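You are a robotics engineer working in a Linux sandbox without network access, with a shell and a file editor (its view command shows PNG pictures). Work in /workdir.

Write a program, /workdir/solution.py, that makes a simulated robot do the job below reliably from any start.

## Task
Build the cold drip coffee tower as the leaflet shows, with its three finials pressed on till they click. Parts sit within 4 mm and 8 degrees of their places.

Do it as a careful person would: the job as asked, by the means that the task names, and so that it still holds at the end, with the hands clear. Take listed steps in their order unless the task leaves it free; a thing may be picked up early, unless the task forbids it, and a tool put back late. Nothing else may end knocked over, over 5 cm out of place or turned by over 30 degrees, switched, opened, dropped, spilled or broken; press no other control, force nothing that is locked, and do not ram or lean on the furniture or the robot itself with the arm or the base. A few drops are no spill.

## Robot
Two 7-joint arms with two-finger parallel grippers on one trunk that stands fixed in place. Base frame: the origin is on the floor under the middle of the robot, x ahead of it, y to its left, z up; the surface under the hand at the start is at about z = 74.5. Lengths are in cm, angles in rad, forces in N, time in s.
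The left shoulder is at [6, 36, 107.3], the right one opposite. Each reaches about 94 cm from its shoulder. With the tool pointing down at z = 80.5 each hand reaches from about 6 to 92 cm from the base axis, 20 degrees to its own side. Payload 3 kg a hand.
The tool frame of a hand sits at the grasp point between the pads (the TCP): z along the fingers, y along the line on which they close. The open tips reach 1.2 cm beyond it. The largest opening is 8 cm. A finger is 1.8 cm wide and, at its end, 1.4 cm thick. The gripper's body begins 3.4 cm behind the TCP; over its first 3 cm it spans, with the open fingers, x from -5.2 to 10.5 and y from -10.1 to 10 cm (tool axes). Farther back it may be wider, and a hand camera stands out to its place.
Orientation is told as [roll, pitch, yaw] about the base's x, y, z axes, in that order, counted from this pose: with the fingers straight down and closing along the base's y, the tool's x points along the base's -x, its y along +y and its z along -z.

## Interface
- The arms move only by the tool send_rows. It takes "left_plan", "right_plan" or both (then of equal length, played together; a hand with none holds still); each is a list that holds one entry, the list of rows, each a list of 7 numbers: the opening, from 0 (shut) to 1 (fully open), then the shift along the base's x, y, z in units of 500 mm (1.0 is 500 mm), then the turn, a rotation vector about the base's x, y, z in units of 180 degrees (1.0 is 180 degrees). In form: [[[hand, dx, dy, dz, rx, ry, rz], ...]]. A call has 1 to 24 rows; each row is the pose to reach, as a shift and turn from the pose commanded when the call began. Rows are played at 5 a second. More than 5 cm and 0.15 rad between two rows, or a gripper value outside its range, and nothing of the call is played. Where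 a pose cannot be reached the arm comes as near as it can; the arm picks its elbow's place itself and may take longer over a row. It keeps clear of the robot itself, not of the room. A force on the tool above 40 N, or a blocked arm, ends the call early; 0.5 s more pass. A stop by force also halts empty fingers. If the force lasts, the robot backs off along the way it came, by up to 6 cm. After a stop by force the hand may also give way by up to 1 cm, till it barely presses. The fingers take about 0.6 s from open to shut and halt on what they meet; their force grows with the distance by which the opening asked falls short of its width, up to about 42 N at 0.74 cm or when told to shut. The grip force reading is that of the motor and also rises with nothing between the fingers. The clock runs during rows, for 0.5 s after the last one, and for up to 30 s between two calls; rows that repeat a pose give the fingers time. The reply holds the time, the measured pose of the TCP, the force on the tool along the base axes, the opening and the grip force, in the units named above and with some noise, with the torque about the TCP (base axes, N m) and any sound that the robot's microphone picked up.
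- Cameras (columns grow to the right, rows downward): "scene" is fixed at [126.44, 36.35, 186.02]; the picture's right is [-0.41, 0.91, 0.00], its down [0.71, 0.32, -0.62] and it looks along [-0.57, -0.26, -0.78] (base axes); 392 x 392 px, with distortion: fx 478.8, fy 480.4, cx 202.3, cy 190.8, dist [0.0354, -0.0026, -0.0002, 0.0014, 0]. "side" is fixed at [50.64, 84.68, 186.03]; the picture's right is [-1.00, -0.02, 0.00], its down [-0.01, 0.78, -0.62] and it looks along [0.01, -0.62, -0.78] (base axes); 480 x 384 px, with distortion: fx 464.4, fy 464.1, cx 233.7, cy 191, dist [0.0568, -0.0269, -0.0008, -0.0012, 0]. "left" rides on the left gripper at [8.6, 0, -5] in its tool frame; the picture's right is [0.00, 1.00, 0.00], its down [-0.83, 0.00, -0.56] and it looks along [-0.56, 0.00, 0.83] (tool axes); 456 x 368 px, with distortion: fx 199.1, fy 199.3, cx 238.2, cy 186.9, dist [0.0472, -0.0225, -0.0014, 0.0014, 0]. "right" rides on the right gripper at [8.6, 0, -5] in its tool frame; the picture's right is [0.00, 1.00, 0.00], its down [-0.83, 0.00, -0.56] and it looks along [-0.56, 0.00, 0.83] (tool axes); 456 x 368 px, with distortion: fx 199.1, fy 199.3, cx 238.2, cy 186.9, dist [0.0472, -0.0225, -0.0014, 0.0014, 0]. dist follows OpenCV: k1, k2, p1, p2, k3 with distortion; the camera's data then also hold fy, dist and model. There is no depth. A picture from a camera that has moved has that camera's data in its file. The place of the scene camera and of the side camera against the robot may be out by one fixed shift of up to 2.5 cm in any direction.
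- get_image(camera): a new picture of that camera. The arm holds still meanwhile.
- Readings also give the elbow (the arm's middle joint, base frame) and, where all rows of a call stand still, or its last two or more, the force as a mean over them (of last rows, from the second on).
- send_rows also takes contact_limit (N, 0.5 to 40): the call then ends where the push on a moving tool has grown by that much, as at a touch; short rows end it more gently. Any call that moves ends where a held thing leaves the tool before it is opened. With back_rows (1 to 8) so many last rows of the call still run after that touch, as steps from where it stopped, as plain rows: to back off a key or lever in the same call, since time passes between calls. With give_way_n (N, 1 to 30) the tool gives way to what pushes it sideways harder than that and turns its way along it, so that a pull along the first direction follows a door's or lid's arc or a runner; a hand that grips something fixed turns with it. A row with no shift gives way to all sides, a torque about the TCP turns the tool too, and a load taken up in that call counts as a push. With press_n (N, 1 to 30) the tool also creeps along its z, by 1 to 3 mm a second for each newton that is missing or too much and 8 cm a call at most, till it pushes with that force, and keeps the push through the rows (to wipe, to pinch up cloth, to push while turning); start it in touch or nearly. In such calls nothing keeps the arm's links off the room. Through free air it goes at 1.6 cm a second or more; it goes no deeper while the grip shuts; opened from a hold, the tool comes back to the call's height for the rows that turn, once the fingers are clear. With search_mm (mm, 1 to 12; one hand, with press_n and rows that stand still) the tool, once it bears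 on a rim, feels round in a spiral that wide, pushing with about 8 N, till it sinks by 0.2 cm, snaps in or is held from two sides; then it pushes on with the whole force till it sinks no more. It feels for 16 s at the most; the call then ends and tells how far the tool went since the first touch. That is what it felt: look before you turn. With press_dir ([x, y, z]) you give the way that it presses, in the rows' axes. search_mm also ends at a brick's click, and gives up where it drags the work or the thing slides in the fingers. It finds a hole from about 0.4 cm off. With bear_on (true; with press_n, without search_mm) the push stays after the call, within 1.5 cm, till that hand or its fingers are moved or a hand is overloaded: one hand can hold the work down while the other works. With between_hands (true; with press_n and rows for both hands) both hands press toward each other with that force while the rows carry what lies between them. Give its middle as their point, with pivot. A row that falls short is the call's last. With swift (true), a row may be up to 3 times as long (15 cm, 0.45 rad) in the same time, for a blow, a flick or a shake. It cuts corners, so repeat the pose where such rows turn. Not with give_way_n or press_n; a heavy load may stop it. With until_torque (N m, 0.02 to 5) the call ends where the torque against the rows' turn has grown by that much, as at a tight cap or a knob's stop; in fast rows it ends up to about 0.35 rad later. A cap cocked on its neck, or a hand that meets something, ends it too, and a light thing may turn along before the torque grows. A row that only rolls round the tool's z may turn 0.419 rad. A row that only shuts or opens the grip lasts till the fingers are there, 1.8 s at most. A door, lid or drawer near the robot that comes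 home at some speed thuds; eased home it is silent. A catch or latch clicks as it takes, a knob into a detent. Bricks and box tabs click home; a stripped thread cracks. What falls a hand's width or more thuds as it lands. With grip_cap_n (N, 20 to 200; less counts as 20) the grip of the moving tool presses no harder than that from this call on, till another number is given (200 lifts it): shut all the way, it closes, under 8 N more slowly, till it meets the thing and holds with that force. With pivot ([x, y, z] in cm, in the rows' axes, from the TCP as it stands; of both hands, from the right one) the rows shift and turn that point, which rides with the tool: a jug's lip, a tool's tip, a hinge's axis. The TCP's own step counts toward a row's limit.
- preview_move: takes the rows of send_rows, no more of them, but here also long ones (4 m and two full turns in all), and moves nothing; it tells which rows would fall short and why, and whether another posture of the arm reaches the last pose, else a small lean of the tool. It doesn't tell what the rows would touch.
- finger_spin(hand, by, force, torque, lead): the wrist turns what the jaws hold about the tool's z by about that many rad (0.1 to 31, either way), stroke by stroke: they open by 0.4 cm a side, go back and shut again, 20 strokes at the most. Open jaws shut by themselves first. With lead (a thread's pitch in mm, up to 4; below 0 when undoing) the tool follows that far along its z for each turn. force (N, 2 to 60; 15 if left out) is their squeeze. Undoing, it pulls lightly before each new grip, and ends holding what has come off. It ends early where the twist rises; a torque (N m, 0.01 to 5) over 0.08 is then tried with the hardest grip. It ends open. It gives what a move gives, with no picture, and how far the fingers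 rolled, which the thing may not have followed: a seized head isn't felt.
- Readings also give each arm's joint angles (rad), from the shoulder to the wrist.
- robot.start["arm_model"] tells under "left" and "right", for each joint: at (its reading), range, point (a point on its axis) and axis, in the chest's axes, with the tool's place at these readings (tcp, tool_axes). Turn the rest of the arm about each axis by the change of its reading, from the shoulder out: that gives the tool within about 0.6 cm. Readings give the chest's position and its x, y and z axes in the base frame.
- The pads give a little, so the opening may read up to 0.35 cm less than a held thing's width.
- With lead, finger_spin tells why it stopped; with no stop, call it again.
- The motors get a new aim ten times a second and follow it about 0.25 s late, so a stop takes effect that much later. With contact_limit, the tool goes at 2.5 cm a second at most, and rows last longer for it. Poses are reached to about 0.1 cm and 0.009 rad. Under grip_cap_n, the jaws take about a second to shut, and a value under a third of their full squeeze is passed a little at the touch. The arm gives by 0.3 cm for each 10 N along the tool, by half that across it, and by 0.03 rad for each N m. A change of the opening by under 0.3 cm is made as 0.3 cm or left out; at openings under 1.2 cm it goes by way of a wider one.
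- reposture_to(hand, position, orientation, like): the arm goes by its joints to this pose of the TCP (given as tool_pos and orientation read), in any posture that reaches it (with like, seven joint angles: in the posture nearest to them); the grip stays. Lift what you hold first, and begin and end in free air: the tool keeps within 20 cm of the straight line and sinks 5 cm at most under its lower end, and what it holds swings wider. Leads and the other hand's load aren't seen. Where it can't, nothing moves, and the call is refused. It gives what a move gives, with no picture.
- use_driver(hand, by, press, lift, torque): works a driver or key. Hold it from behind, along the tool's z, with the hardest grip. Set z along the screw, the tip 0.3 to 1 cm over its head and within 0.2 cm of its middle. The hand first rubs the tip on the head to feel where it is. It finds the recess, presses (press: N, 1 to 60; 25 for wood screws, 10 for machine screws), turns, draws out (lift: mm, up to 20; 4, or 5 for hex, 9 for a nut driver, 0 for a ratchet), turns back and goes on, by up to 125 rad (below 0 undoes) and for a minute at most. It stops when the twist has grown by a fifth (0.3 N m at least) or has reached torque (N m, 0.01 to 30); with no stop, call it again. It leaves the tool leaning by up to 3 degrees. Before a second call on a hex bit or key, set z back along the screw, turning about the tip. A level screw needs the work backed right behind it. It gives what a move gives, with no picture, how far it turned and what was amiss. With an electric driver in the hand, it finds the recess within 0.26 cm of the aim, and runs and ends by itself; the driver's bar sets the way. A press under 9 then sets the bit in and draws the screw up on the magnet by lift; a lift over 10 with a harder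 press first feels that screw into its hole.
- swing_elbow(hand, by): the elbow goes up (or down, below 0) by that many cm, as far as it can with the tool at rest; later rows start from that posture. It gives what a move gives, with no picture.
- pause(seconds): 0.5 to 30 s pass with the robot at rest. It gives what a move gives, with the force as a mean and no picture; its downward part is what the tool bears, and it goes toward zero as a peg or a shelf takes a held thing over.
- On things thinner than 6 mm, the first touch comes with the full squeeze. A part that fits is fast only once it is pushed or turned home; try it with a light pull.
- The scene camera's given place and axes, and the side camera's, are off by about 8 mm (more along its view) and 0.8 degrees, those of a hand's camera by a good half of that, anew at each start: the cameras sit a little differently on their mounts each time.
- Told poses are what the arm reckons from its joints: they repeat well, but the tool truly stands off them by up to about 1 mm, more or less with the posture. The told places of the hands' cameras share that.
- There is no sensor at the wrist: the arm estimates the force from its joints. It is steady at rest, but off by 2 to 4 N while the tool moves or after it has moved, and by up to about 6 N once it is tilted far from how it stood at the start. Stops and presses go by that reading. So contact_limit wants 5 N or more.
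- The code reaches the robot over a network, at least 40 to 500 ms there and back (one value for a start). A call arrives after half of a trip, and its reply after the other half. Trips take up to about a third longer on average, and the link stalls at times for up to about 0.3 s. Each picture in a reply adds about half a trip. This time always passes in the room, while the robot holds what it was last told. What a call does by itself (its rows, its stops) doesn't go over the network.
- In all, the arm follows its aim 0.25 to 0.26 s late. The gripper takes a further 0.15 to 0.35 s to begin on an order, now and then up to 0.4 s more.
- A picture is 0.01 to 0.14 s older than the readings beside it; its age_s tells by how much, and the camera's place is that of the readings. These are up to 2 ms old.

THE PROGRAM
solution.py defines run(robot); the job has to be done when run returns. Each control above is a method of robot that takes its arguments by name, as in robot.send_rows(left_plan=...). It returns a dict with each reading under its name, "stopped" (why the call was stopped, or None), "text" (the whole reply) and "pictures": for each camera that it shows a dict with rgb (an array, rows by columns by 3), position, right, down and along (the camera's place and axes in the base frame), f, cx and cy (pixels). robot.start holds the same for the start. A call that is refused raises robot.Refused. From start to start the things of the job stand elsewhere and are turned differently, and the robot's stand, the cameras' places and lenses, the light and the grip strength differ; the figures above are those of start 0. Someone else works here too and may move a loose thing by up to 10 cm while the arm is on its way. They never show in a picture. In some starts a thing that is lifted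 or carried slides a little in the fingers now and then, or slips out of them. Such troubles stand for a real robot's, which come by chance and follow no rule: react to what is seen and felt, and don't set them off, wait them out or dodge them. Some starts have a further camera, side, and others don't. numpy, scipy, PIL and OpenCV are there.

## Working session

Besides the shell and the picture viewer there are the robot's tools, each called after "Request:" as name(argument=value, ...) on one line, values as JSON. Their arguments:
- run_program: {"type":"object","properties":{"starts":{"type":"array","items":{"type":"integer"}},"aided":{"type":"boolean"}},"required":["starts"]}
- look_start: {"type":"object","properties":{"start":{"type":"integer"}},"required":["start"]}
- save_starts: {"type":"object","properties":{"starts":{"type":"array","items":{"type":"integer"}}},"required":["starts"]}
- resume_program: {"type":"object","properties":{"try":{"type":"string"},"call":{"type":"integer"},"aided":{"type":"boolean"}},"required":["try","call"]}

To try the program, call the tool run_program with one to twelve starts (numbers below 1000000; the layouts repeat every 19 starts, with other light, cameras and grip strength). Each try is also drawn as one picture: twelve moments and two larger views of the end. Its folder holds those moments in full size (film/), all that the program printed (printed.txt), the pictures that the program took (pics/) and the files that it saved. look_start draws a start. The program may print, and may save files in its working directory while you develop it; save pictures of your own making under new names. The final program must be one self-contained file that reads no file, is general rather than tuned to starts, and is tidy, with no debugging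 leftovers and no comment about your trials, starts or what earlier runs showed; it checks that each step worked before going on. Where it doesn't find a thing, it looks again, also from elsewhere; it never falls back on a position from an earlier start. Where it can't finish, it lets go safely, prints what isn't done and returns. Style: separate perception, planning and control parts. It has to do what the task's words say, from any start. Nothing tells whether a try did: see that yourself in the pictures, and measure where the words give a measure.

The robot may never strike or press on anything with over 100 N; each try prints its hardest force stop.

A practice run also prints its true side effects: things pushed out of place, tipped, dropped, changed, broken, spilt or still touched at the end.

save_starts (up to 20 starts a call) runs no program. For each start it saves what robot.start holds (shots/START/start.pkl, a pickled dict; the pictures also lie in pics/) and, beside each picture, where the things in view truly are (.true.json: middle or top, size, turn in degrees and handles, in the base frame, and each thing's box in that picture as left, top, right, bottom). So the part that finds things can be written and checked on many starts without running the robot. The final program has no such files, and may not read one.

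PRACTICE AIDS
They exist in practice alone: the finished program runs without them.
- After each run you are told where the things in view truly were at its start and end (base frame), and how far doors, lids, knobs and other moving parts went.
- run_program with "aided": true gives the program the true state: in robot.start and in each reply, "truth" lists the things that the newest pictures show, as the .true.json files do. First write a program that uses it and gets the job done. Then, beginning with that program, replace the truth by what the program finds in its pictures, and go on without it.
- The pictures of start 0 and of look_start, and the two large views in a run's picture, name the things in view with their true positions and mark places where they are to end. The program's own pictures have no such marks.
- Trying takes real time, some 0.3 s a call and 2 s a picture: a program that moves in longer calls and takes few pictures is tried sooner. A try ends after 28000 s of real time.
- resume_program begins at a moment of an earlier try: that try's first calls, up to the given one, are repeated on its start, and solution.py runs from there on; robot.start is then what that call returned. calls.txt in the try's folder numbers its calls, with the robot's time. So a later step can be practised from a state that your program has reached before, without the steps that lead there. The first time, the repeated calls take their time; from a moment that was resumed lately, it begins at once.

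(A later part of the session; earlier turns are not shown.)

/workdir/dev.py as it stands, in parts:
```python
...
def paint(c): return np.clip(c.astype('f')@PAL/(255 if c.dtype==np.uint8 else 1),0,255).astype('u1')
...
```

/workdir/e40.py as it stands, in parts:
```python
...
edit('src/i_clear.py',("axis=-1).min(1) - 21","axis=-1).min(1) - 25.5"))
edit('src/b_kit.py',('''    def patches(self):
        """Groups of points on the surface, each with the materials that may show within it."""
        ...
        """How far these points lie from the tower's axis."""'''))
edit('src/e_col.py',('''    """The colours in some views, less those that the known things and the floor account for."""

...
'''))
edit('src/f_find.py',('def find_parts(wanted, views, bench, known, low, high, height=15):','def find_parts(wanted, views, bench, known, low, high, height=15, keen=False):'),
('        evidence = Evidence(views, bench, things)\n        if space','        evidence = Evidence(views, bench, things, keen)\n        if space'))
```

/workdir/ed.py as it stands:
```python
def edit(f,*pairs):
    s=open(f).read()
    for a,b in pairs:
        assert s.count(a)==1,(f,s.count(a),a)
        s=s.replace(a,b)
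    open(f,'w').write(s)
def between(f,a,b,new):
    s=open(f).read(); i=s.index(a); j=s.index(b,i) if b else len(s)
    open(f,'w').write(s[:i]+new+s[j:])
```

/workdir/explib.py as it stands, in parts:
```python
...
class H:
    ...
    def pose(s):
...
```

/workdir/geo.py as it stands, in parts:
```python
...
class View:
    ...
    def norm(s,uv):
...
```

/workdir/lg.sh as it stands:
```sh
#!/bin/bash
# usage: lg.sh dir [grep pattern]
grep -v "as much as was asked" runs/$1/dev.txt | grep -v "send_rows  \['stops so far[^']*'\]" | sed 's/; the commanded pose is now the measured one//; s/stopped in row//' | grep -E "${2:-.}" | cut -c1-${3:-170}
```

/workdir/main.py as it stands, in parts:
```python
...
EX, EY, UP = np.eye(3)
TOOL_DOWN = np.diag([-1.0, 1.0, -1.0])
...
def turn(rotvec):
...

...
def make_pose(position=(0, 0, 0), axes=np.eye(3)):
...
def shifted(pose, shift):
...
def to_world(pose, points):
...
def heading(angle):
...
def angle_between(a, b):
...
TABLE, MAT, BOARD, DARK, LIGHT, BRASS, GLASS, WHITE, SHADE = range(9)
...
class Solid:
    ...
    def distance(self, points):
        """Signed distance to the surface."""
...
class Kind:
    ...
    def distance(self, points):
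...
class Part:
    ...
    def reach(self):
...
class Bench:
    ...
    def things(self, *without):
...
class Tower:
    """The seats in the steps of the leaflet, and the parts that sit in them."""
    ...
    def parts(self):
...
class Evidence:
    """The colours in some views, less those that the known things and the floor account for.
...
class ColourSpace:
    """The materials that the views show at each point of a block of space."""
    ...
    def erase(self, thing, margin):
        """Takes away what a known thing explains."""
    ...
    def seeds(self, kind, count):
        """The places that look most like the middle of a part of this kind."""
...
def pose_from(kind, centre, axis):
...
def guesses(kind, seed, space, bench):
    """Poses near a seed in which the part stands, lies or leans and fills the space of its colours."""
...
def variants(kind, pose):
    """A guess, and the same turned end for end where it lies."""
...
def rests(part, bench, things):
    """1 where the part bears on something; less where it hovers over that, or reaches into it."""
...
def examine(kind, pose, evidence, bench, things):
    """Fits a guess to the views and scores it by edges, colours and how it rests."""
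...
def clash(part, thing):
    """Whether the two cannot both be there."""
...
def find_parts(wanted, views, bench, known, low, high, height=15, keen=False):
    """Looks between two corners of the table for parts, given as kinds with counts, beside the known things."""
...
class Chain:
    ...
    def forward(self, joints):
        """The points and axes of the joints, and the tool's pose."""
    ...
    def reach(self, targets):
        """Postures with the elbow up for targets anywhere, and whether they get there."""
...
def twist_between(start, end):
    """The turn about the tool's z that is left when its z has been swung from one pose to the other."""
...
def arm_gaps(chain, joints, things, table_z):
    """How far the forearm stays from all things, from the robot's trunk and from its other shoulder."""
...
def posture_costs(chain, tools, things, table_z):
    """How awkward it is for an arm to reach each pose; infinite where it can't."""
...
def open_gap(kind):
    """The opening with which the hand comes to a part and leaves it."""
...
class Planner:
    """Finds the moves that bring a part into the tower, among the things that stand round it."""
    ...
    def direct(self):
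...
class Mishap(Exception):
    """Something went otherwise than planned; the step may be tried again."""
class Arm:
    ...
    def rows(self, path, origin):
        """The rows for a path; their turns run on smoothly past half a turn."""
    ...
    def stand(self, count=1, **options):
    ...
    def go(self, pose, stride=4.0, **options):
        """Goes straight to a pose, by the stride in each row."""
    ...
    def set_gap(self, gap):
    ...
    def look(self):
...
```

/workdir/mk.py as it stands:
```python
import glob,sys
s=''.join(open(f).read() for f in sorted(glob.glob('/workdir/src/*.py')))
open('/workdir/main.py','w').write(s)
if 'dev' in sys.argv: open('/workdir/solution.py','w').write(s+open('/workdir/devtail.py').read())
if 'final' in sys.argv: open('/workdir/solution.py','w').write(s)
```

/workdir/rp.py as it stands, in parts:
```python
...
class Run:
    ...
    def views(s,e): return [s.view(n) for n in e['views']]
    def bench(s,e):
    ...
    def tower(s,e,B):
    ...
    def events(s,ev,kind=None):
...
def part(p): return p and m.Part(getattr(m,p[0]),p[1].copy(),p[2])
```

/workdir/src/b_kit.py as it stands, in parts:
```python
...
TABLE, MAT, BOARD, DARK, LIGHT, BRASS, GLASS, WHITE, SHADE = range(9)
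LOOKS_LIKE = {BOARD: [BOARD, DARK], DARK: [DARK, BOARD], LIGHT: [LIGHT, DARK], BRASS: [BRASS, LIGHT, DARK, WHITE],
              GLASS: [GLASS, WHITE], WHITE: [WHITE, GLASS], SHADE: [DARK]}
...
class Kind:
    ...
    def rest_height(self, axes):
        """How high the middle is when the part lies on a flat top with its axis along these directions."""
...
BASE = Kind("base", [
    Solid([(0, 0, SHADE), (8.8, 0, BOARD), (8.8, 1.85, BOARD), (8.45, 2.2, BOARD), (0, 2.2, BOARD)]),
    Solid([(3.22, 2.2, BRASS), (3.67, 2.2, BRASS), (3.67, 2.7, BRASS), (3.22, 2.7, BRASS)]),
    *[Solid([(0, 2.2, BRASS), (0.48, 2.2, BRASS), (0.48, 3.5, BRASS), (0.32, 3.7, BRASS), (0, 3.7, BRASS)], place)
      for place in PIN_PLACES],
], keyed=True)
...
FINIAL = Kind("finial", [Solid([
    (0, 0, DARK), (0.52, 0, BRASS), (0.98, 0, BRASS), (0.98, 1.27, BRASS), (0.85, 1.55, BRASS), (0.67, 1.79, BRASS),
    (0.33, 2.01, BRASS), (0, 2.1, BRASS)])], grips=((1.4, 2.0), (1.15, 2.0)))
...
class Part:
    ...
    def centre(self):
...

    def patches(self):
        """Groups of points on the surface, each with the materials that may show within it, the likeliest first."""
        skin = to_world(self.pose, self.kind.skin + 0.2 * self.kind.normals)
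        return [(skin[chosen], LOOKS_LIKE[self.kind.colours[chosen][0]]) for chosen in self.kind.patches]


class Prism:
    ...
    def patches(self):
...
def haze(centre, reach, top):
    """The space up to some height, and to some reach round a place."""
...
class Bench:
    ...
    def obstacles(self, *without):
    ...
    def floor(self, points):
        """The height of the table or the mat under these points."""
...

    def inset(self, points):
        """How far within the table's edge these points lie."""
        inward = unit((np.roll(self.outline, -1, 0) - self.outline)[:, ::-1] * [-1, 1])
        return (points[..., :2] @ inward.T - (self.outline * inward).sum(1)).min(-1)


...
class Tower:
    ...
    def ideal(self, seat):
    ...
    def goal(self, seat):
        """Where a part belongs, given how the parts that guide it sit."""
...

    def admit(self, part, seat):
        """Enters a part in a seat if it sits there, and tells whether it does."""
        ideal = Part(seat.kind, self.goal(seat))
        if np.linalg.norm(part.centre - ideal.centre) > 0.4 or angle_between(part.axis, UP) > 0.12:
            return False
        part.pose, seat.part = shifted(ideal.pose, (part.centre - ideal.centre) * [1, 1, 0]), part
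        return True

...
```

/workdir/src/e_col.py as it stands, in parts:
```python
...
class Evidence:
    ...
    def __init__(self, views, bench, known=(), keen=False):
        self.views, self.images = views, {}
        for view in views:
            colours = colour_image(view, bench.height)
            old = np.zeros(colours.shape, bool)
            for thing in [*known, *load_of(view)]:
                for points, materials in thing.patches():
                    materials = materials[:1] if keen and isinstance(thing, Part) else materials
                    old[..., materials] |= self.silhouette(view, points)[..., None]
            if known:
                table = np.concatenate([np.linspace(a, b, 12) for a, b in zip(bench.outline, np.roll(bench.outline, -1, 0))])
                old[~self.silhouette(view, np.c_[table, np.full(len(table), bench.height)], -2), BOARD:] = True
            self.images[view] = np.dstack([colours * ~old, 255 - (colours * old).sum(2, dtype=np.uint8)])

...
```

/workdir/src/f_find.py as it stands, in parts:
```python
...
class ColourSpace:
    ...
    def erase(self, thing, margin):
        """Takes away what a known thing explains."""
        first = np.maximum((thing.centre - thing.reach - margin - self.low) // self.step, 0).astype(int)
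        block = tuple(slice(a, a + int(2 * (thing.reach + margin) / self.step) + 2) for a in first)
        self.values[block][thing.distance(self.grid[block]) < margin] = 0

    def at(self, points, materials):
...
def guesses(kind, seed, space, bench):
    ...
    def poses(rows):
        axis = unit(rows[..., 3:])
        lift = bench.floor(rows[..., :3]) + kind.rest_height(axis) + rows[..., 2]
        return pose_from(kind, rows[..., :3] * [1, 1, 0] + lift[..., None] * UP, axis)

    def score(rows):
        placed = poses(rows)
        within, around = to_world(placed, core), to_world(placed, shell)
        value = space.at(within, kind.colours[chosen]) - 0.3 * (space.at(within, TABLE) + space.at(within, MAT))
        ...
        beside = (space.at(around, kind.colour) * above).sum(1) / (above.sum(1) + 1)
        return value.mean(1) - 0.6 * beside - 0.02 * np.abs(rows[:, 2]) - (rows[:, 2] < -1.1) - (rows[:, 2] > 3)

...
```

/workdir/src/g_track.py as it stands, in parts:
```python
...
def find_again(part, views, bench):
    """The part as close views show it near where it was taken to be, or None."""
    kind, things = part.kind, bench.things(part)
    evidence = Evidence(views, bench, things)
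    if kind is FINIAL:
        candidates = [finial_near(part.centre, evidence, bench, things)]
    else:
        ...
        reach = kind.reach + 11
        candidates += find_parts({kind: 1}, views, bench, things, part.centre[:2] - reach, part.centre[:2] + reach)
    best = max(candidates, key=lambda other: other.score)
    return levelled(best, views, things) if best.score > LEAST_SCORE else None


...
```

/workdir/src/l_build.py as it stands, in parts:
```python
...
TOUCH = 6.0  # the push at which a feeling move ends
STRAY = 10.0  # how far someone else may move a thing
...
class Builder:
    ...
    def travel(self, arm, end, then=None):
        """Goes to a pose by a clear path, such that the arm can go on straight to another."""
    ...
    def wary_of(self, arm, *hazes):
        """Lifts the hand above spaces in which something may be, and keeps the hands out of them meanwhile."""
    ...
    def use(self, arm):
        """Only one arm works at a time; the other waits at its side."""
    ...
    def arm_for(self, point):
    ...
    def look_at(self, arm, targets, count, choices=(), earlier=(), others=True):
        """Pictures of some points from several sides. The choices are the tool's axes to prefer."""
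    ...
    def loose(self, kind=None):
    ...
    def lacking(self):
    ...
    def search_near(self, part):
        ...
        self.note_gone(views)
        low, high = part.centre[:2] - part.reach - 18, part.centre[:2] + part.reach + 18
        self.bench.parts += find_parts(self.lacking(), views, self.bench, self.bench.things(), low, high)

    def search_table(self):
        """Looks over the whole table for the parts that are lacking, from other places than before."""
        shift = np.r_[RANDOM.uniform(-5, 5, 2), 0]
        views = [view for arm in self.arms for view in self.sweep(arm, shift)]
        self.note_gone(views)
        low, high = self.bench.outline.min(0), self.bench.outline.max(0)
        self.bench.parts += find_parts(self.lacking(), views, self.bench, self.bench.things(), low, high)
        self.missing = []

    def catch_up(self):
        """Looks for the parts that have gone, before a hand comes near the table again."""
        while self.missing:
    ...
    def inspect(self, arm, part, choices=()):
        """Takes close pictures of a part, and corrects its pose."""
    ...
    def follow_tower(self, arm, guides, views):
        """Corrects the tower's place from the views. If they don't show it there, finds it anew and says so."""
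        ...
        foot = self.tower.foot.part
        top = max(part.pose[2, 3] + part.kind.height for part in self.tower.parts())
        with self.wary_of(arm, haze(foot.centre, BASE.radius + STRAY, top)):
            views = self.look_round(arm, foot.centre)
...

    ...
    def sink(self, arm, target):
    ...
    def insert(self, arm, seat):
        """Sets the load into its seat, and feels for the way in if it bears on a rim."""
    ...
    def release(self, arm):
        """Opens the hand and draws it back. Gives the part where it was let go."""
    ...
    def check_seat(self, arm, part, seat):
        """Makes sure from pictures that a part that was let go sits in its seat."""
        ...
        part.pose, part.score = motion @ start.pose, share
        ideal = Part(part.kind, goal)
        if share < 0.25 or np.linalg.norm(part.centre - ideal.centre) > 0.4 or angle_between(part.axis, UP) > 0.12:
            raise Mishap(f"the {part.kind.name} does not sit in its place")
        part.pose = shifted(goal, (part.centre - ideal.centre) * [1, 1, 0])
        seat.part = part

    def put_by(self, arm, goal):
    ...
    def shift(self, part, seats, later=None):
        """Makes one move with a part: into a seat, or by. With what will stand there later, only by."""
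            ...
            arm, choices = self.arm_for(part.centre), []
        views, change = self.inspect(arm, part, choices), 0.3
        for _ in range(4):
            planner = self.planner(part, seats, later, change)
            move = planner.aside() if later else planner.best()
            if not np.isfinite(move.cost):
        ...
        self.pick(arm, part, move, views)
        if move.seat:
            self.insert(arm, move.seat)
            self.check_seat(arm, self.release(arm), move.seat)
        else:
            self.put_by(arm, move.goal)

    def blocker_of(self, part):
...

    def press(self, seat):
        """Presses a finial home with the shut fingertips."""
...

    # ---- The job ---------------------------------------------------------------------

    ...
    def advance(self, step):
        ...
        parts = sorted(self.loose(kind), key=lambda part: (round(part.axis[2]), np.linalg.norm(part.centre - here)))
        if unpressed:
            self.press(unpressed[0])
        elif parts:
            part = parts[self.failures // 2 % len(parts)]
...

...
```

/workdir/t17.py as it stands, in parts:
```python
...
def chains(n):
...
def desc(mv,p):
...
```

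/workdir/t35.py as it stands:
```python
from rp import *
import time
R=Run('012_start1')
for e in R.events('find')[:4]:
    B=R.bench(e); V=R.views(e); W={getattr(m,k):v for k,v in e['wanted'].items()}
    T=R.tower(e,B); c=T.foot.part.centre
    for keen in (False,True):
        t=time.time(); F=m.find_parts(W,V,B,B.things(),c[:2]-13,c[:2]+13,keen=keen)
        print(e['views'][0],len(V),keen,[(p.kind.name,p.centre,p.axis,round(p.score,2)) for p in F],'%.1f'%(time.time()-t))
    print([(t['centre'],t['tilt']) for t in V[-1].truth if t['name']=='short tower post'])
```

View /workdir/v/a.png

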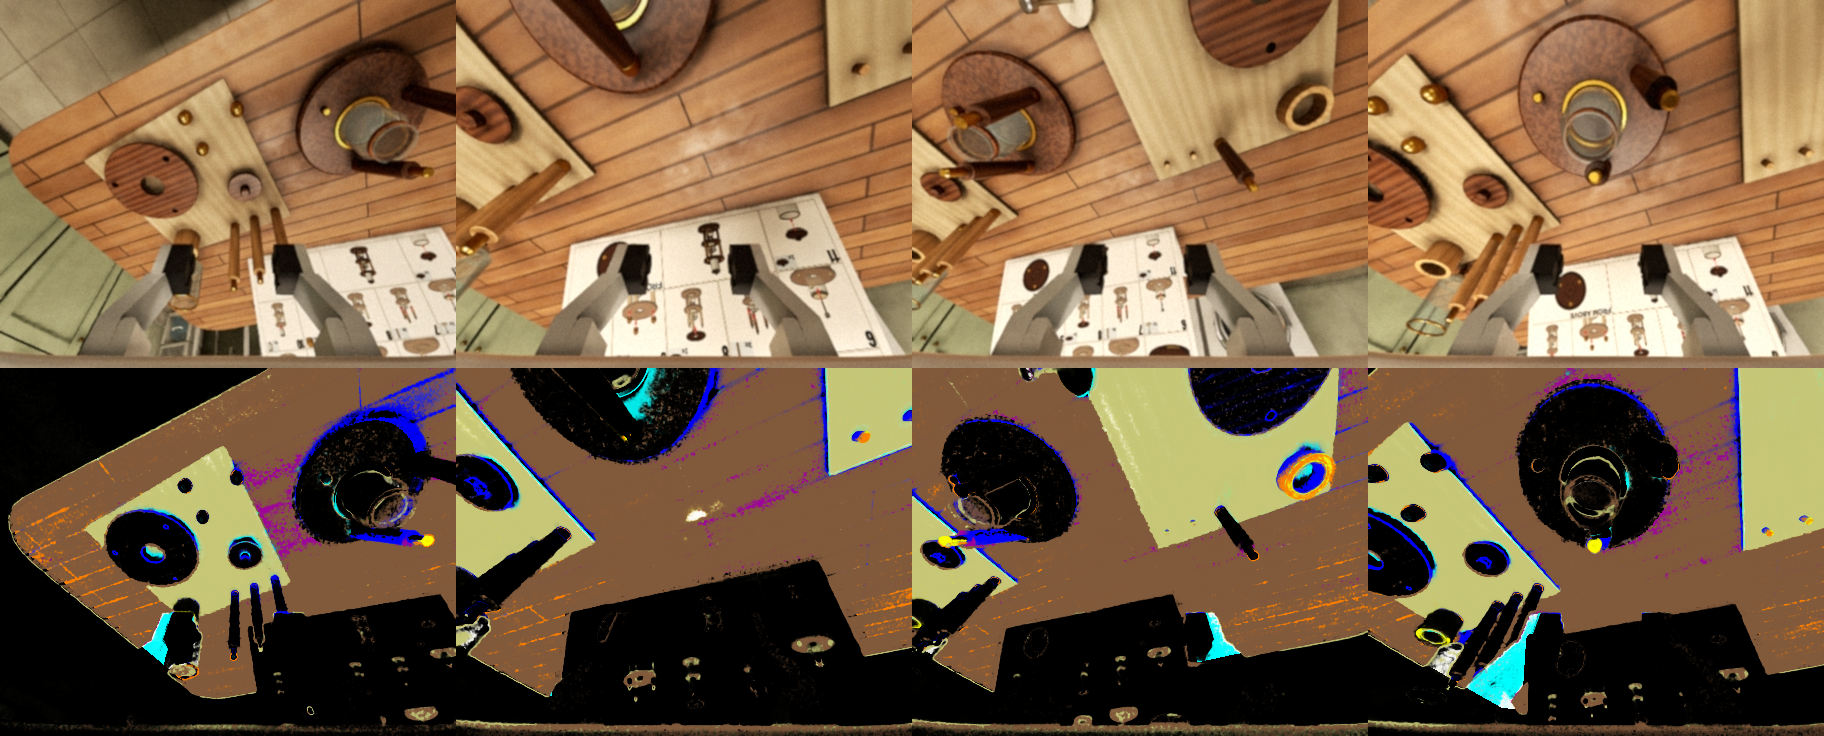

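```bash
cd /workdir && export OMP_NUM_THREADS=1 && cat > e41.py <<'E'
from ed import edit, between
edit('src/b_kit.py',('''    def patches(self):
        """Groups of points on the surface, each with the materials that may show within it, the likeliest first."""
        skin = to_world(self.pose, self.kind.skin + 0.2 * self.kind.normals)
        return [(skin[chosen], LOOKS_LIKE[self.kind.colours[chosen][0]]) for chosen in self.kind.patches]
''','''    def patches(self, keen):
        """Groups of points on the surface, each with its own material or all that may show within it."""
        skin = to_world(self.pose, self.kind.skin + 0.2 * self.kind.normals)
        groups = [(skin[chosen], self.kind.colours[chosen][0]) for chosen in self.kind.patches]
        return [(points, [own] if keen else LOOKS_LIKE[own]) for points, own in groups if own < SHADE or not keen]
'''),('    def patches(self):\n        corners','    def patches(self, _):\n        corners'))
edit('src/e_col.py',('''                    materials = materials[:1] if keen and isinstance(thing, Part) else materials
''',''),('thing.patches():','thing.patches(keen):'))
edit('src/f_find.py',('- (rows[:, 2] > 3)','- (rows[:, 2] > 4)'))
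E
python e41.py && python mk.py && python t35.py
```

```text
24 3 False [] 0.4
24 3 True [] 0.1
[([69.5, 31.6, 81.8], 0), ([69.6, 27.1, 81.8], 0), ([69.6, 22.6, 81.8], 0)]
63 2 False [] 0.2
63 2 True [] 0.3
[([69.5, 31.6, 81.8], 0), ([44.5, 56.1, 80.8], 0), ([52.8, 9.5, 83.0], 0)]
77 2 False [] 0.5
77 2 True [] 0.6
[([69.5, 31.6, 81.8], 0), ([58.3, 3.1, 83.4], 26), ([52.8, 9.5, 83.0], 0)]
79 4 False [] 0.7
79 4 True [] 1.0
[([69.5, 31.6, 81.8], 0), ([58.3, 3.1, 83.4], 26), ([52.8, 9.5, 83.0], 0)]
```

```bash
cd /workdir && export OMP_NUM_THREADS=1 && cat > t36.py <<'E'
from rp import *
R=Run('012_start1')
e=R.events('find')[3]; B=R.bench(e); V=R.views(e); ev=m.Evidence(V,B,B.things(),True)
c=np.array([55,4.])
sp=m.ColourSpace(ev,B,[*(c-13),74.9],[*(c+13),89.5],.6)
for t in B.things(): sp.erase(t,.4 if isinstance(t,m.Part) else 1.5)
K=m.SHORT_POST
ims=[]
for s in sp.seeds(K,4):
    print('seed',s)
    for g in m.guesses(K,s,sp,B):
        for o in m.variants(K,g):
            p=m.examine(K,o,ev,B,B.things()); print('  ',m.Part(K,o).centre,o[:3,2],p.centre,p.axis,round(p.score,2),m.rests(p,B,B.things()),[m.clash(p,t) for t in B.things()].count(True))
for a in np.arange(0,6.28,.3):
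    p=m.examine(K,m.pose_from(K,np.array([58.3,3.1,83.4]),np.sin(.454)*m.heading(np.array(a))+np.cos(.454)*m.UP),ev,B,B.things())
    if p.score>.3: print(p.centre,p.axis,p.score)
im=np.vstack([np.hstack([v.rgb[...,::-1] for v in V]),np.hstack([paint(ev.images[v][...,:8]) for v in V])])
cv2.imwrite('v/a.png',im)
E
python t36.py
```

```text
seed [60.   3.  80.9]
   [59.28  2.73 81.04] [0. 0. 1.] [59.25  2.47 81.2 ] [0.01 0.04 1.  ] 0.17 0.7866906815857836 1
   [59.88  3.22 80.94] [-0.42 -0.03  0.91] [59.78  3.13 80.96] [-0.42  0.04  0.91] 0.26 0.7470475764401303 1
seed [44.4  1.2 88.7]
   [44.79  3.08 83.03] [0. 0. 1.] [44.79  3.08 83.03] [0. 0. 1.] 0.0 0.7000000052912785 0
   [46.89  3.58 79.95] [-0.7  -0.4   0.58] [47.04  3.72 79.4 ] [-0.71 -0.36  0.61] 0.13 0.7322095404444138 1
   [46.89  3.58 79.95] [ 0.7   0.4  -0.58] [46.94  3.55 79.71] [ 0.73  0.4  -0.56] 0.14 0.835390396917498 0
   [48.36  4.71 78.4 ] [-0.83 -0.51  0.23] [48.45  4.76 78.87] [-0.83 -0.5   0.25] 0.21 0.9963190642892183 0
   [48.36  4.71 78.4 ] [ 0.83  0.51 -0.23] [48.39  4.75 78.1 ] [ 0.84  0.47 -0.26] 0.19 0.9285398978943911 0
seed [49.2  6.  81.5]
   [48.53  3.98 81.08] [0. 0. 1.] [48.72  4.32 80.94] [-0.05 -0.08  1.  ] 0.16 0.7470475764401303 1
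   [48.75  6.44 80.94] [-0.14 -0.57  0.81] [48.7   6.53 80.64] [-0.13 -0.59  0.8 ] 0.13 0.7470475764401303 0
   [49.02  5.64 77.76] [-0.44 -0.9   0.  ] [49.11  5.87 77.25] [-0.48 -0.87  0.04] 0.18 0.885217236629773 1
   [49.02  5.64 77.76] [ 0.44  0.9  -0.  ] [49.1   5.88 77.66] [0.49 0.87 0.08] 0.2 0.9897200106362884 0
seed [43.8 -3.  89.3]
[58.36  2.87 83.25] [-0.35  0.26  0.9 ] 0.41403838480604455
[58.36  3.19 83.54] [-0.41  0.12  0.9 ] 0.5523896026325391
[58.36  3.2  83.54] [-0.41  0.12  0.9 ] 0.5460358329317605
[58.19  3.03 83.44] [-0.42 -0.    0.91] 0.3340259515893091
```

```bash
cd /workdir && export OMP_NUM_THREADS=1 && cat > e42.py <<'E'
from ed import edit, between
edit('src/f_find.py',('''        self.values[block][thing.distance(self.grid[block]) < margin] = 0
''','''        distances = thing.distance(self.grid[block])
        self.values[block][distances < margin] = 0
        self.values[block][distances < -0.3, TABLE] = 3
'''),('"""Takes away what a known thing explains."""','"""Takes away what a known thing explains, and counts its inside against other parts."""'))
E
python e42.py && python mk.py && python t36.py | head -8; python t35.py; cat t14.py
```

```text
seed [60.   3.  80.9]
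   [58.71  2.94 82.5 ] [-0.37  0.16  0.92] [58.59  3.08 82.9 ] [-0.4   0.12  0.91] 0.47 0.9982191839774922 0
   [59.76  2.55 79.79] [-0.49 -0.75  0.44] [59.84  2.55 80.03] [-0.48 -0.7   0.52] 0.22 0.885217236629773 0
   [59.76  2.55 79.79] [ 0.49  0.75 -0.44] [59.65  2.4  79.9 ] [ 0.53  0.71 -0.47] 0.24 0.999988569031405 0
seed [44.4  1.2 88.7]
   [44.79  3.08 83.03] [0. 0. 1.] [44.79  3.08 83.03] [0. 0. 1.] 0.0 0.7000000052912785 0
   [47.92  6.56 78.21] [-0.69 -0.72  0.08] [47.84  6.69 78.02] [-0.66 -0.73  0.16] 0.19 0.9285398978943911 0
   [47.92  6.56 78.21] [ 0.69  0.72 -0.08] [47.76  6.51 78.48] [ 0.68  0.72 -0.15] 0.2 0.9982191839774922 0
24 3 False [] 0.4
24 3 True [] 0.1
[([69.5, 31.6, 81.8], 0), ([69.6, 27.1, 81.8], 0), ([69.6, 22.6, 81.8], 0)]
63 2 False [] 0.2
63 2 True [] 0.2
[([69.5, 31.6, 81.8], 0), ([44.5, 56.1, 80.8], 0), ([52.8, 9.5, 83.0], 0)]
77 2 False [] 0.4
77 2 True [] 0.6
[([69.5, 31.6, 81.8], 0), ([58.3, 3.1, 83.4], 26), ([52.8, 9.5, 83.0], 0)]
79 4 False [] 0.7
79 4 True [] 1.0
[([69.5, 31.6, 81.8], 0), ([58.3, 3.1, 83.4], 26), ([52.8, 9.5, 83.0], 0)]
from dev import *
import time,sys
for n in map(int,sys.argv[1:]) if sys.argv[1:] else STARTS:
    S=survey(n);V=S['left']+S['right'];t=time.time();m.DBG=dbg if len(sys.argv)==2 else None
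    B=m.survey_bench(V,74.5)
    print(n,'%.0fs'%(time.time()-t),report(B,tparts(truth(n))),'mats',np.array([(x.section[1,0],x.half_width) for x in B.mats]).ravel(),len(B.fixtures),flush=True)
```

```bash
cd /workdir && export OMP_NUM_THREADS=1 && cat > t35.py <<'E'
from rp import *
import time
R=Run('012_start1')
for e in R.events('find')[3:7]:
    B=R.bench(e); V=R.views(e); W={getattr(m,k):v for k,v in e['wanted'].items()}
    T=R.tower(e,B); c=T.foot.part.centre; o=[]
    for k in range(8):
        t=time.time(); F=m.find_parts(W,V,B,B.things(),c[:2]-13,c[:2]+13,keen=True,height=17)
        o+=[(round(np.linalg.norm(p.centre-[58.3,3.1,83.4]),1),round(p.score,2)) for p in F] or ['-']
    print(e['views'][0],len(V),W.values(),*o,'%.1f'%(time.time()-t))
E
python t35.py
```

```text
79 4 dict_values([1]) (np.float64(1.1), 0.46) - - - - (np.float64(0.6), 0.47) - - 1.1
83 18 dict_values([1]) (np.float64(1.1), 0.5) (np.float64(0.4), 0.52) (np.float64(0.6), 0.54) (np.float64(0.2), 0.53) (np.float64(0.2), 0.53) (np.float64(1.4), 0.46) (np.float64(0.4), 0.53) - 1.2
119 2 dict_values([1]) - - - - - - - - 0.1
129 18 dict_values([1]) (np.float64(8.3), 0.44) (np.float64(7.6), 0.36) (np.float64(8.2), 0.41) (np.float64(8.0), 0.38) (np.float64(8.3), 0.43) - (np.float64(8.0), 0.36) (np.float64(8.4), 0.42) 1.4
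```

```bash
cd /workdir && export OMP_NUM_THREADS=1 && cat > e43.py <<'E'
from ed import edit, between
edit('src/b_kit.py',('''    def inset(self, points):''','''    def perch(self, point):
        """The height of the base or the highest deck that lies under a point; 0 if none does."""
        boards = [part for part in self.parts if part.kind.keyed
                  and np.linalg.norm((point - part.centre)[:2]) < part.kind.radius]
        tops = [part.pose[2, 3] + part.kind.solids[0].corners[:, 1].max() for part in boards]
        return max([top for top in tops if top < point[2]], default=0)

    def inset(self, points):'''),
('''    def admit(self, part, seat):''','''    def top(self):
        return max(part.pose[2, 3] + part.kind.height for part in self.parts())

    def admit(self, part, seat):'''))
edit('src/f_find.py',('- (rows[:, 2] > 4)','- (rows[:, 2] > 3)'),
('''        lift = bench.floor(rows[..., :3]) + kind.rest_height(axis) + rows[..., 2]
''','''        lift = np.maximum(bench.floor(rows[..., :3]), bench.perch(seed)) + kind.rest_height(axis) + rows[..., 2]
'''))
edit('src/g_track.py',('''    kind, things = part.kind, bench.things(part)
    evidence = Evidence(views, bench, things)
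''','''    kind, things, keen = part.kind, bench.things(part), not part.kind.keyed and bench.perch(part.centre) > 0
    evidence = Evidence(views, bench, things, keen)
'''),('''        candidates += find_parts({kind: 1}, views, bench, things, part.centre[:2] - reach, part.centre[:2] + reach)
''','''        low, high = part.centre[:2] - reach, part.centre[:2] + reach
        candidates += find_parts({kind: 1}, views, bench, things, low, high, keen=keen)
'''))
edit('src/l_build.py',('''        self.bench.parts += find_parts(self.lacking(), views, self.bench, self.bench.things(), low, high)
        self.missing = []
''','''        self.bench.parts += find_parts(self.lacking(), views, self.bench, self.bench.things(), low, high)
        if self.tower and self.lacking():
            self.search_tower(views)
        self.missing = []

    def search_tower(self, views):
        """Looks for parts that have fallen onto the tower."""
        middle, height = self.tower.foot.part.centre, self.tower.top() + 10 - self.bench.height
        arm = self.arm_for(middle)
        views = views + self.look_at(arm, np.concatenate([part.skin() for part in self.tower.parts()]), 3)
        self.bench.parts += find_parts(self.lacking(), views, self.bench, self.bench.things(),
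                                       middle[:2] - 13, middle[:2] + 13, height, keen=True)
'''),
('''        top = max(part.pose[2, 3] + part.kind.height for part in self.tower.parts())
        with self.wary_of(arm, haze(foot.centre, BASE.radius + STRAY, top)):''','''        with self.wary_of(arm, haze(foot.centre, BASE.radius + STRAY, self.tower.top())):'''),
('''        ideal = Part(part.kind, goal)
        if share < 0.25 or np.linalg.norm(part.centre - ideal.centre) > 0.4 or angle_between(part.axis, UP) > 0.12:
            raise Mishap(f"the {part.kind.name} does not sit in its place")
        part.pose = shifted(goal, (part.centre - ideal.centre) * [1, 1, 0])
        seat.part = part
''','''        if share < 0.25 or not self.tower.admit(part, seat):
            raise Mishap(f"the {part.kind.name} does not sit in its place")
'''),
('''        views, change = self.inspect(arm, part, choices), 0.3
''','''        views, change = self.inspect(arm, part, choices), 0.3
        if any(self.tower.admit(part, seat) for seat in seats):
            return
'''),
('''        if move.seat:
            self.insert(arm, move.seat)
            self.check_seat(arm, self.release(arm), move.seat)
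''','''        if move.seat:
            snaps = arm.snaps
            self.insert(arm, move.seat)
            move.seat.pressed = arm.snaps > snaps
            self.check_seat(arm, self.release(arm), move.seat)
'''),
('''        if unpressed:
            self.press(unpressed[0])
        elif parts:''','''        strays = [part for part in self.loose() if self.tower.distance(part.centre) < BASE.radius]
        if strays and self.failures < 4:
            self.shift(strays[0], free if strays[0].kind is kind else [])
        elif unpressed:
            self.press(unpressed[0])
        elif parts:'''))
between('src/l_build.py','    def press(self, seat):','    # ---- The job','''    def hover(self, top, gap, yaws):
        """Brings a hand with the fingers down to just above a point, at one of these yaws. Gives the arm."""
        tools = make_pose(top, turn(np.outer(yaws, UP)) @ TOOL_DOWN)
        for arm in sorted(self.arms, key=lambda arm: arm is not self.active):
            self.use(arm).set_gap(gap)
            costs = posture_costs(arm.chain, tools, self.bench.obstacles(), self.bench.height)
            costs += 0.2 * np.abs(twist_between(arm.pose, tools))
            if any(self.travel(arm, shifted(tool, 2.5 * UP), tool) for tool in tools[np.argsort(costs)[:4]]):
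                return arm
        raise Mishap("the arms find no way to a finial")

    def straighten(self, seat):
        """Pinches a finial from two sides in turn, which sets it upright on its pin."""
        self.follow_tower(self.active, seat.supports, self.look_at(self.active, seat.part.skin(), 2))
        middle = self.tower.goal(seat)[:3, 3] + (FINIAL.grips[0][0] + 0.15) * UP
        for yaw in (0, np.pi / 2):
            arm = self.hover(middle, open_gap(FINIAL), [yaw, yaw + np.pi])
            if not arm.go(make_pose(middle, arm.pose[:3, :3]), 0.45, contact_limit=TOUCH + 1):
                arm.set_gap(0)
                arm.set_gap(open_gap(FINIAL))
            arm.go(shifted(arm.pose, 4.5 * UP), 1.0)

    def press(self, seat):
        """Presses a finial home with the shut fingertips."""
        if self.failures:
            self.straighten(seat)
        top = self.tower.goal(seat)[:3, 3] + (FINIAL.height + 1.2) * UP
        arm = self.hover(top, 0, np.arange(12) * np.pi / 6)
        snaps = arm.snaps
        arm.look()
        if -0.3 < self.sink(arm, make_pose(top)) < 0.18 + 0.1 * self.failures:
            arm.stand(10, press_n=30)
            for _ in range(6):
                if arm.snaps == snaps and arm.go(shifted(arm.pose, -0.15 * UP), 0.05):
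                    break
        arm.go(shifted(arm.pose, 4.5 * UP), 1.0)
        seat.pressed = arm.snaps > snaps
        if not seat.pressed:
            raise Mishap("a finial has not clicked")

''')
E
python e43.py && python mk.py && python t35.py && python t14.py 1 3 8 9 15 16 && python t17.py 8 9 3
```

```text
79 4 dict_values([1]) (np.float64(0.2), 0.55) - (np.float64(1.1), 0.36) (np.float64(0.2), 0.54) - (np.float64(0.3), 0.52) (np.float64(1.5), 0.36) (np.float64(0.3), 0.5) 0.7
83 18 dict_values([1]) (np.float64(0.1), 0.53) (np.float64(0.2), 0.53) (np.float64(0.2), 0.53) (np.float64(0.1), 0.54) (np.float64(0.1), 0.54) (np.float64(0.1), 0.54) (np.float64(0.1), 0.53) (np.float64(0.1), 0.53) 1.2
119 2 dict_values([1]) - - - - - - - - 0.1
129 18 dict_values([1]) (np.float64(8.2), 0.41) (np.float64(8.4), 0.43) - (np.float64(7.5), 0.41) (np.float64(8.2), 0.41) (np.float64(7.6), 0.37) (np.float64(8.2), 0.41) (np.float64(8.4), 0.43) 1.6
1 15s bae:64 dek:72 62 sht:62 53 51 lot:70 64 54 cae:40/0.5/t19 grs:60/t92 flk:56 fie:65/t25 lid:66 fil:85/t6 80 74 hor:51 MISSING  mats [14.09 13.64 14.12 13.69] 2
3 16s bae:68/0.3 dek:71 66 sht:69 67 65 lot:62 58 57 cae:45/0.7/t18 grs:46/0.6/t63 flk:52/t91 fie:73 lid:58 fil:71 69 66/0.3/t98 hor:47 36  mats [13.74 14.01 14.07 13.66] 3
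8 17s bae:72 dek:79 71 sht:61 61 52 lot:73 73 66 cae:47/0.3 grs:56/t48 flk:59 fie:73 lid:70 fil:81 80 46 hor:45 37  mats [13.62 14.06 14.05 13.68] 3
9 16s bae:71 dek:71 66 sht:63 63 54 lot:62 59 54 cae:46/0.4 grs:58/t90 flk:59/t77 fie:65/t21 lid:60 fil:75 75/t19 74 hor:49 37  mats [13.67 14.11 13.74 14.15] 3
15 16s bae:75 dek:76 69 sht:69 64 58 lot:76 73 68 cae:48/0.4 grs:56/t48 flk:52 fie:70 lid:71 fil:78/t89 77 76 hor:54 36  mats [13.63 14.01 13.61 14.13] 3
16 16s bae:70 dek:75 73 sht:68 67 58 lot:60 59 52 cae:52/0.4 grs:68/t46 flk:58 fie:75 lid:67 fil:72 71 69 hor:40 39  mats [14.14 13.61 13.61 14.08] 3
deck 4; short post 127; long post 127; carafe 47; grounds glass 68; flask 55; filter stone 102; lid 39; finial 168; 
start 8 626
   deck [35.8  37.45 77.15] [-0.  0.  1.] L c5.3 lean0 sl0 0.0s
   grounds glass [58.66 38.13 77.77] [0.73 0.14 0.67] L c3.7 lean25 sl30 0.4s
   deck [ 34.76 -28.87  77.05] [-0.  0.  1.] R c5.3 lean0 sl0 0.0s
   finial [36.09 -6.58 76.34] [0. 0. 1.] L c25.6 lean52 sl52 BALL REST[39.  56.  74.5] ax[0. 0. 1.] 2.5s
   finial [ 29.19 -10.79  76.54] [0. 0. 1.] R c5.3 lean0 sl0 1.4s
start 9 682
   grounds glass [60.8  28.17 77.32] [ 0.35 -0.94 -0.01] L c10.1 lean0 sl90 REST[58.55 51.   77.3 ] ax[1. 0. 0.] 0.5s
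   filter stone [27.85 21.71 78.64] [-0.35  0.03  0.93] R c5.3 lean21 sl0 0.8s
   long post [ 55.02 -17.04  82.43] [0. 0. 1.] R c1.9 lean0 sl0 2.0s
   deck [ 37.45 -32.    77.  ] [-0. -0.  1.] R c5.2 lean0 sl0 0.0s
   finial [ 39.59 -17.2   76.51] [0. 0. 1.] R c5.7 lean0 sl0 2.2s
   flask [ 47.94 -25.26  78.73] [-0.28  0.93  0.23] R c5.3 lean2 sl75 0.4s
start 3 611
   grounds glass [75.06 42.2  77.22] [0.89 0.07 0.45] L c4.1 lean3 sl60 0.4s
   finial [ 52.84 -13.72  75.36] [-0.21  0.97 -0.14] R c16.7 lean7 sl105 REST[ 59.   -52.05  75.48] ax[0. 1. 0.] 6.7s
   flask [ 82.14 -38.05  77.33] [ 1.    0.02 -0.02] R c10.2 lean14 sl105 REST[ 53.05 -51.    77.5 ] ax[1. 0. 0.] 0.4s
```

```bash
cd /workdir && export OMP_NUM_THREADS=1 && grep -c "def straighten\|def search_tower\|def perch\|def admit" main.py && ./lg.sh 012_start9 . 230 | grep -A6 -m2 "meet the other" | head -20; cat > t37.py <<'E'
from t17 import *
B=bench(9);C=chains(9);T=m.Tower([p for p in B.parts if p.kind is m.BASE][0])
for step in T.steps[:4]:
    for s in step:
        p=max([p for p in B.parts if p.kind is s.kind and p not in T.parts()],key=lambda p:p.centre[1]); p.pose=T.goal(s); s.part=p
p=[p for p in B.parts if p.kind is m.STONE][0]
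for costs in([0,99],[99,0]):
    P=m.Planner(p,T.steps[4],T,B,C,costs,[]); mv=P.direct(); print(desc(mv,p),P.takes[mv.arm].min(),mv.take[:3,3],mv.take[:3,0])
    q=C[mv.arm].reach(mv.take[None])[0]; print(q,m.arm_gaps(C[mv.arm],q,[],74.5),C[mv.arm].forward(q)[0][0,3:5])
E
python t37.py
```

```text
4
577s c329 p95     preview_move  ['right hand would fall short: row 3, 4, 5, 6 (row 3: the arm would meet the other arm; short by 0.6 cm and 0.07 rad; no clear posture reaches the last pose from here; it does with the tool turned b
577s c330 p95     preview_move  ['right hand would fall short: row 3, 4, 5, 6, 7 (row 3: the arm would meet the other arm; short by 0.9 cm and 0.052 rad; no clear posture reaches the last pose from here; it does with the tool turn
577s c331 p95     preview_move  ['right hand would fall short: row 4, 5, 6, 7 (row 4: the arm would meet the other arm; short by 0.8 cm and 0.052 rad; no clear posture reaches the last pose from here; it does with the tool turned 
577s c332 p95     preview_move  ['right hand would fall short: row 4, 5, 6, 7, 8 (row 4: the arm would meet the other arm; short by 3.5 cm and 0.122 rad; no clear posture reaches the last pose from here; it does with the tool turn
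577s c332 p95 NOWAY right [22.16 21.07 85.66] [25.14 21.79 85.78] [ 0.35 -0.02 -0.94] [ 0.78  0.52  0.53  2.04 -0.4   0.68 -0.98]
577s c332 p95 MISHAP the right arm finds no way to the filter stone
590s c341 p98 inspect filter stone 3 [27.82 21.68 78.72] err[-0.08  0.08  0.12] t20.7/21 s0.65 moved 0.0
590s c342 p98     preview_move  ['right hand would fall short: row 3, 4, 5, 6 (row 3: the arm would meet the other arm; short by 0.5 cm and 0.052 rad; no clear posture reaches the last pose from here; it does with the tool turned 
L c5.8 lean29 sl45 2.2274249904134504 [26.76 21.54 82.67] [-0.8   0.41  0.44]
[[ 0.6  -0.02  0.06  2.85 -0.16  0.8   0.28]] [3.] [[ 11.96  31.3  139.08]
 [ 27.4   19.24 105.03]]
R c5.3 lean21 sl0 2.9328884558238686 [26.39 21.82 82.48] [ 0.77 -0.56  0.31]
[[ 1.22  0.55  0.06  1.99 -0.69  0.63 -0.7 ]] [0.97] [[ 13.64 -13.63 129.86]
 [ 21.21  13.9  102.88]]
```

```bash
cd /workdir && python mk.py dev && python -c "import solution" && ls runs | tail -3
```

```text
012_start6
012_start8
012_start9
```

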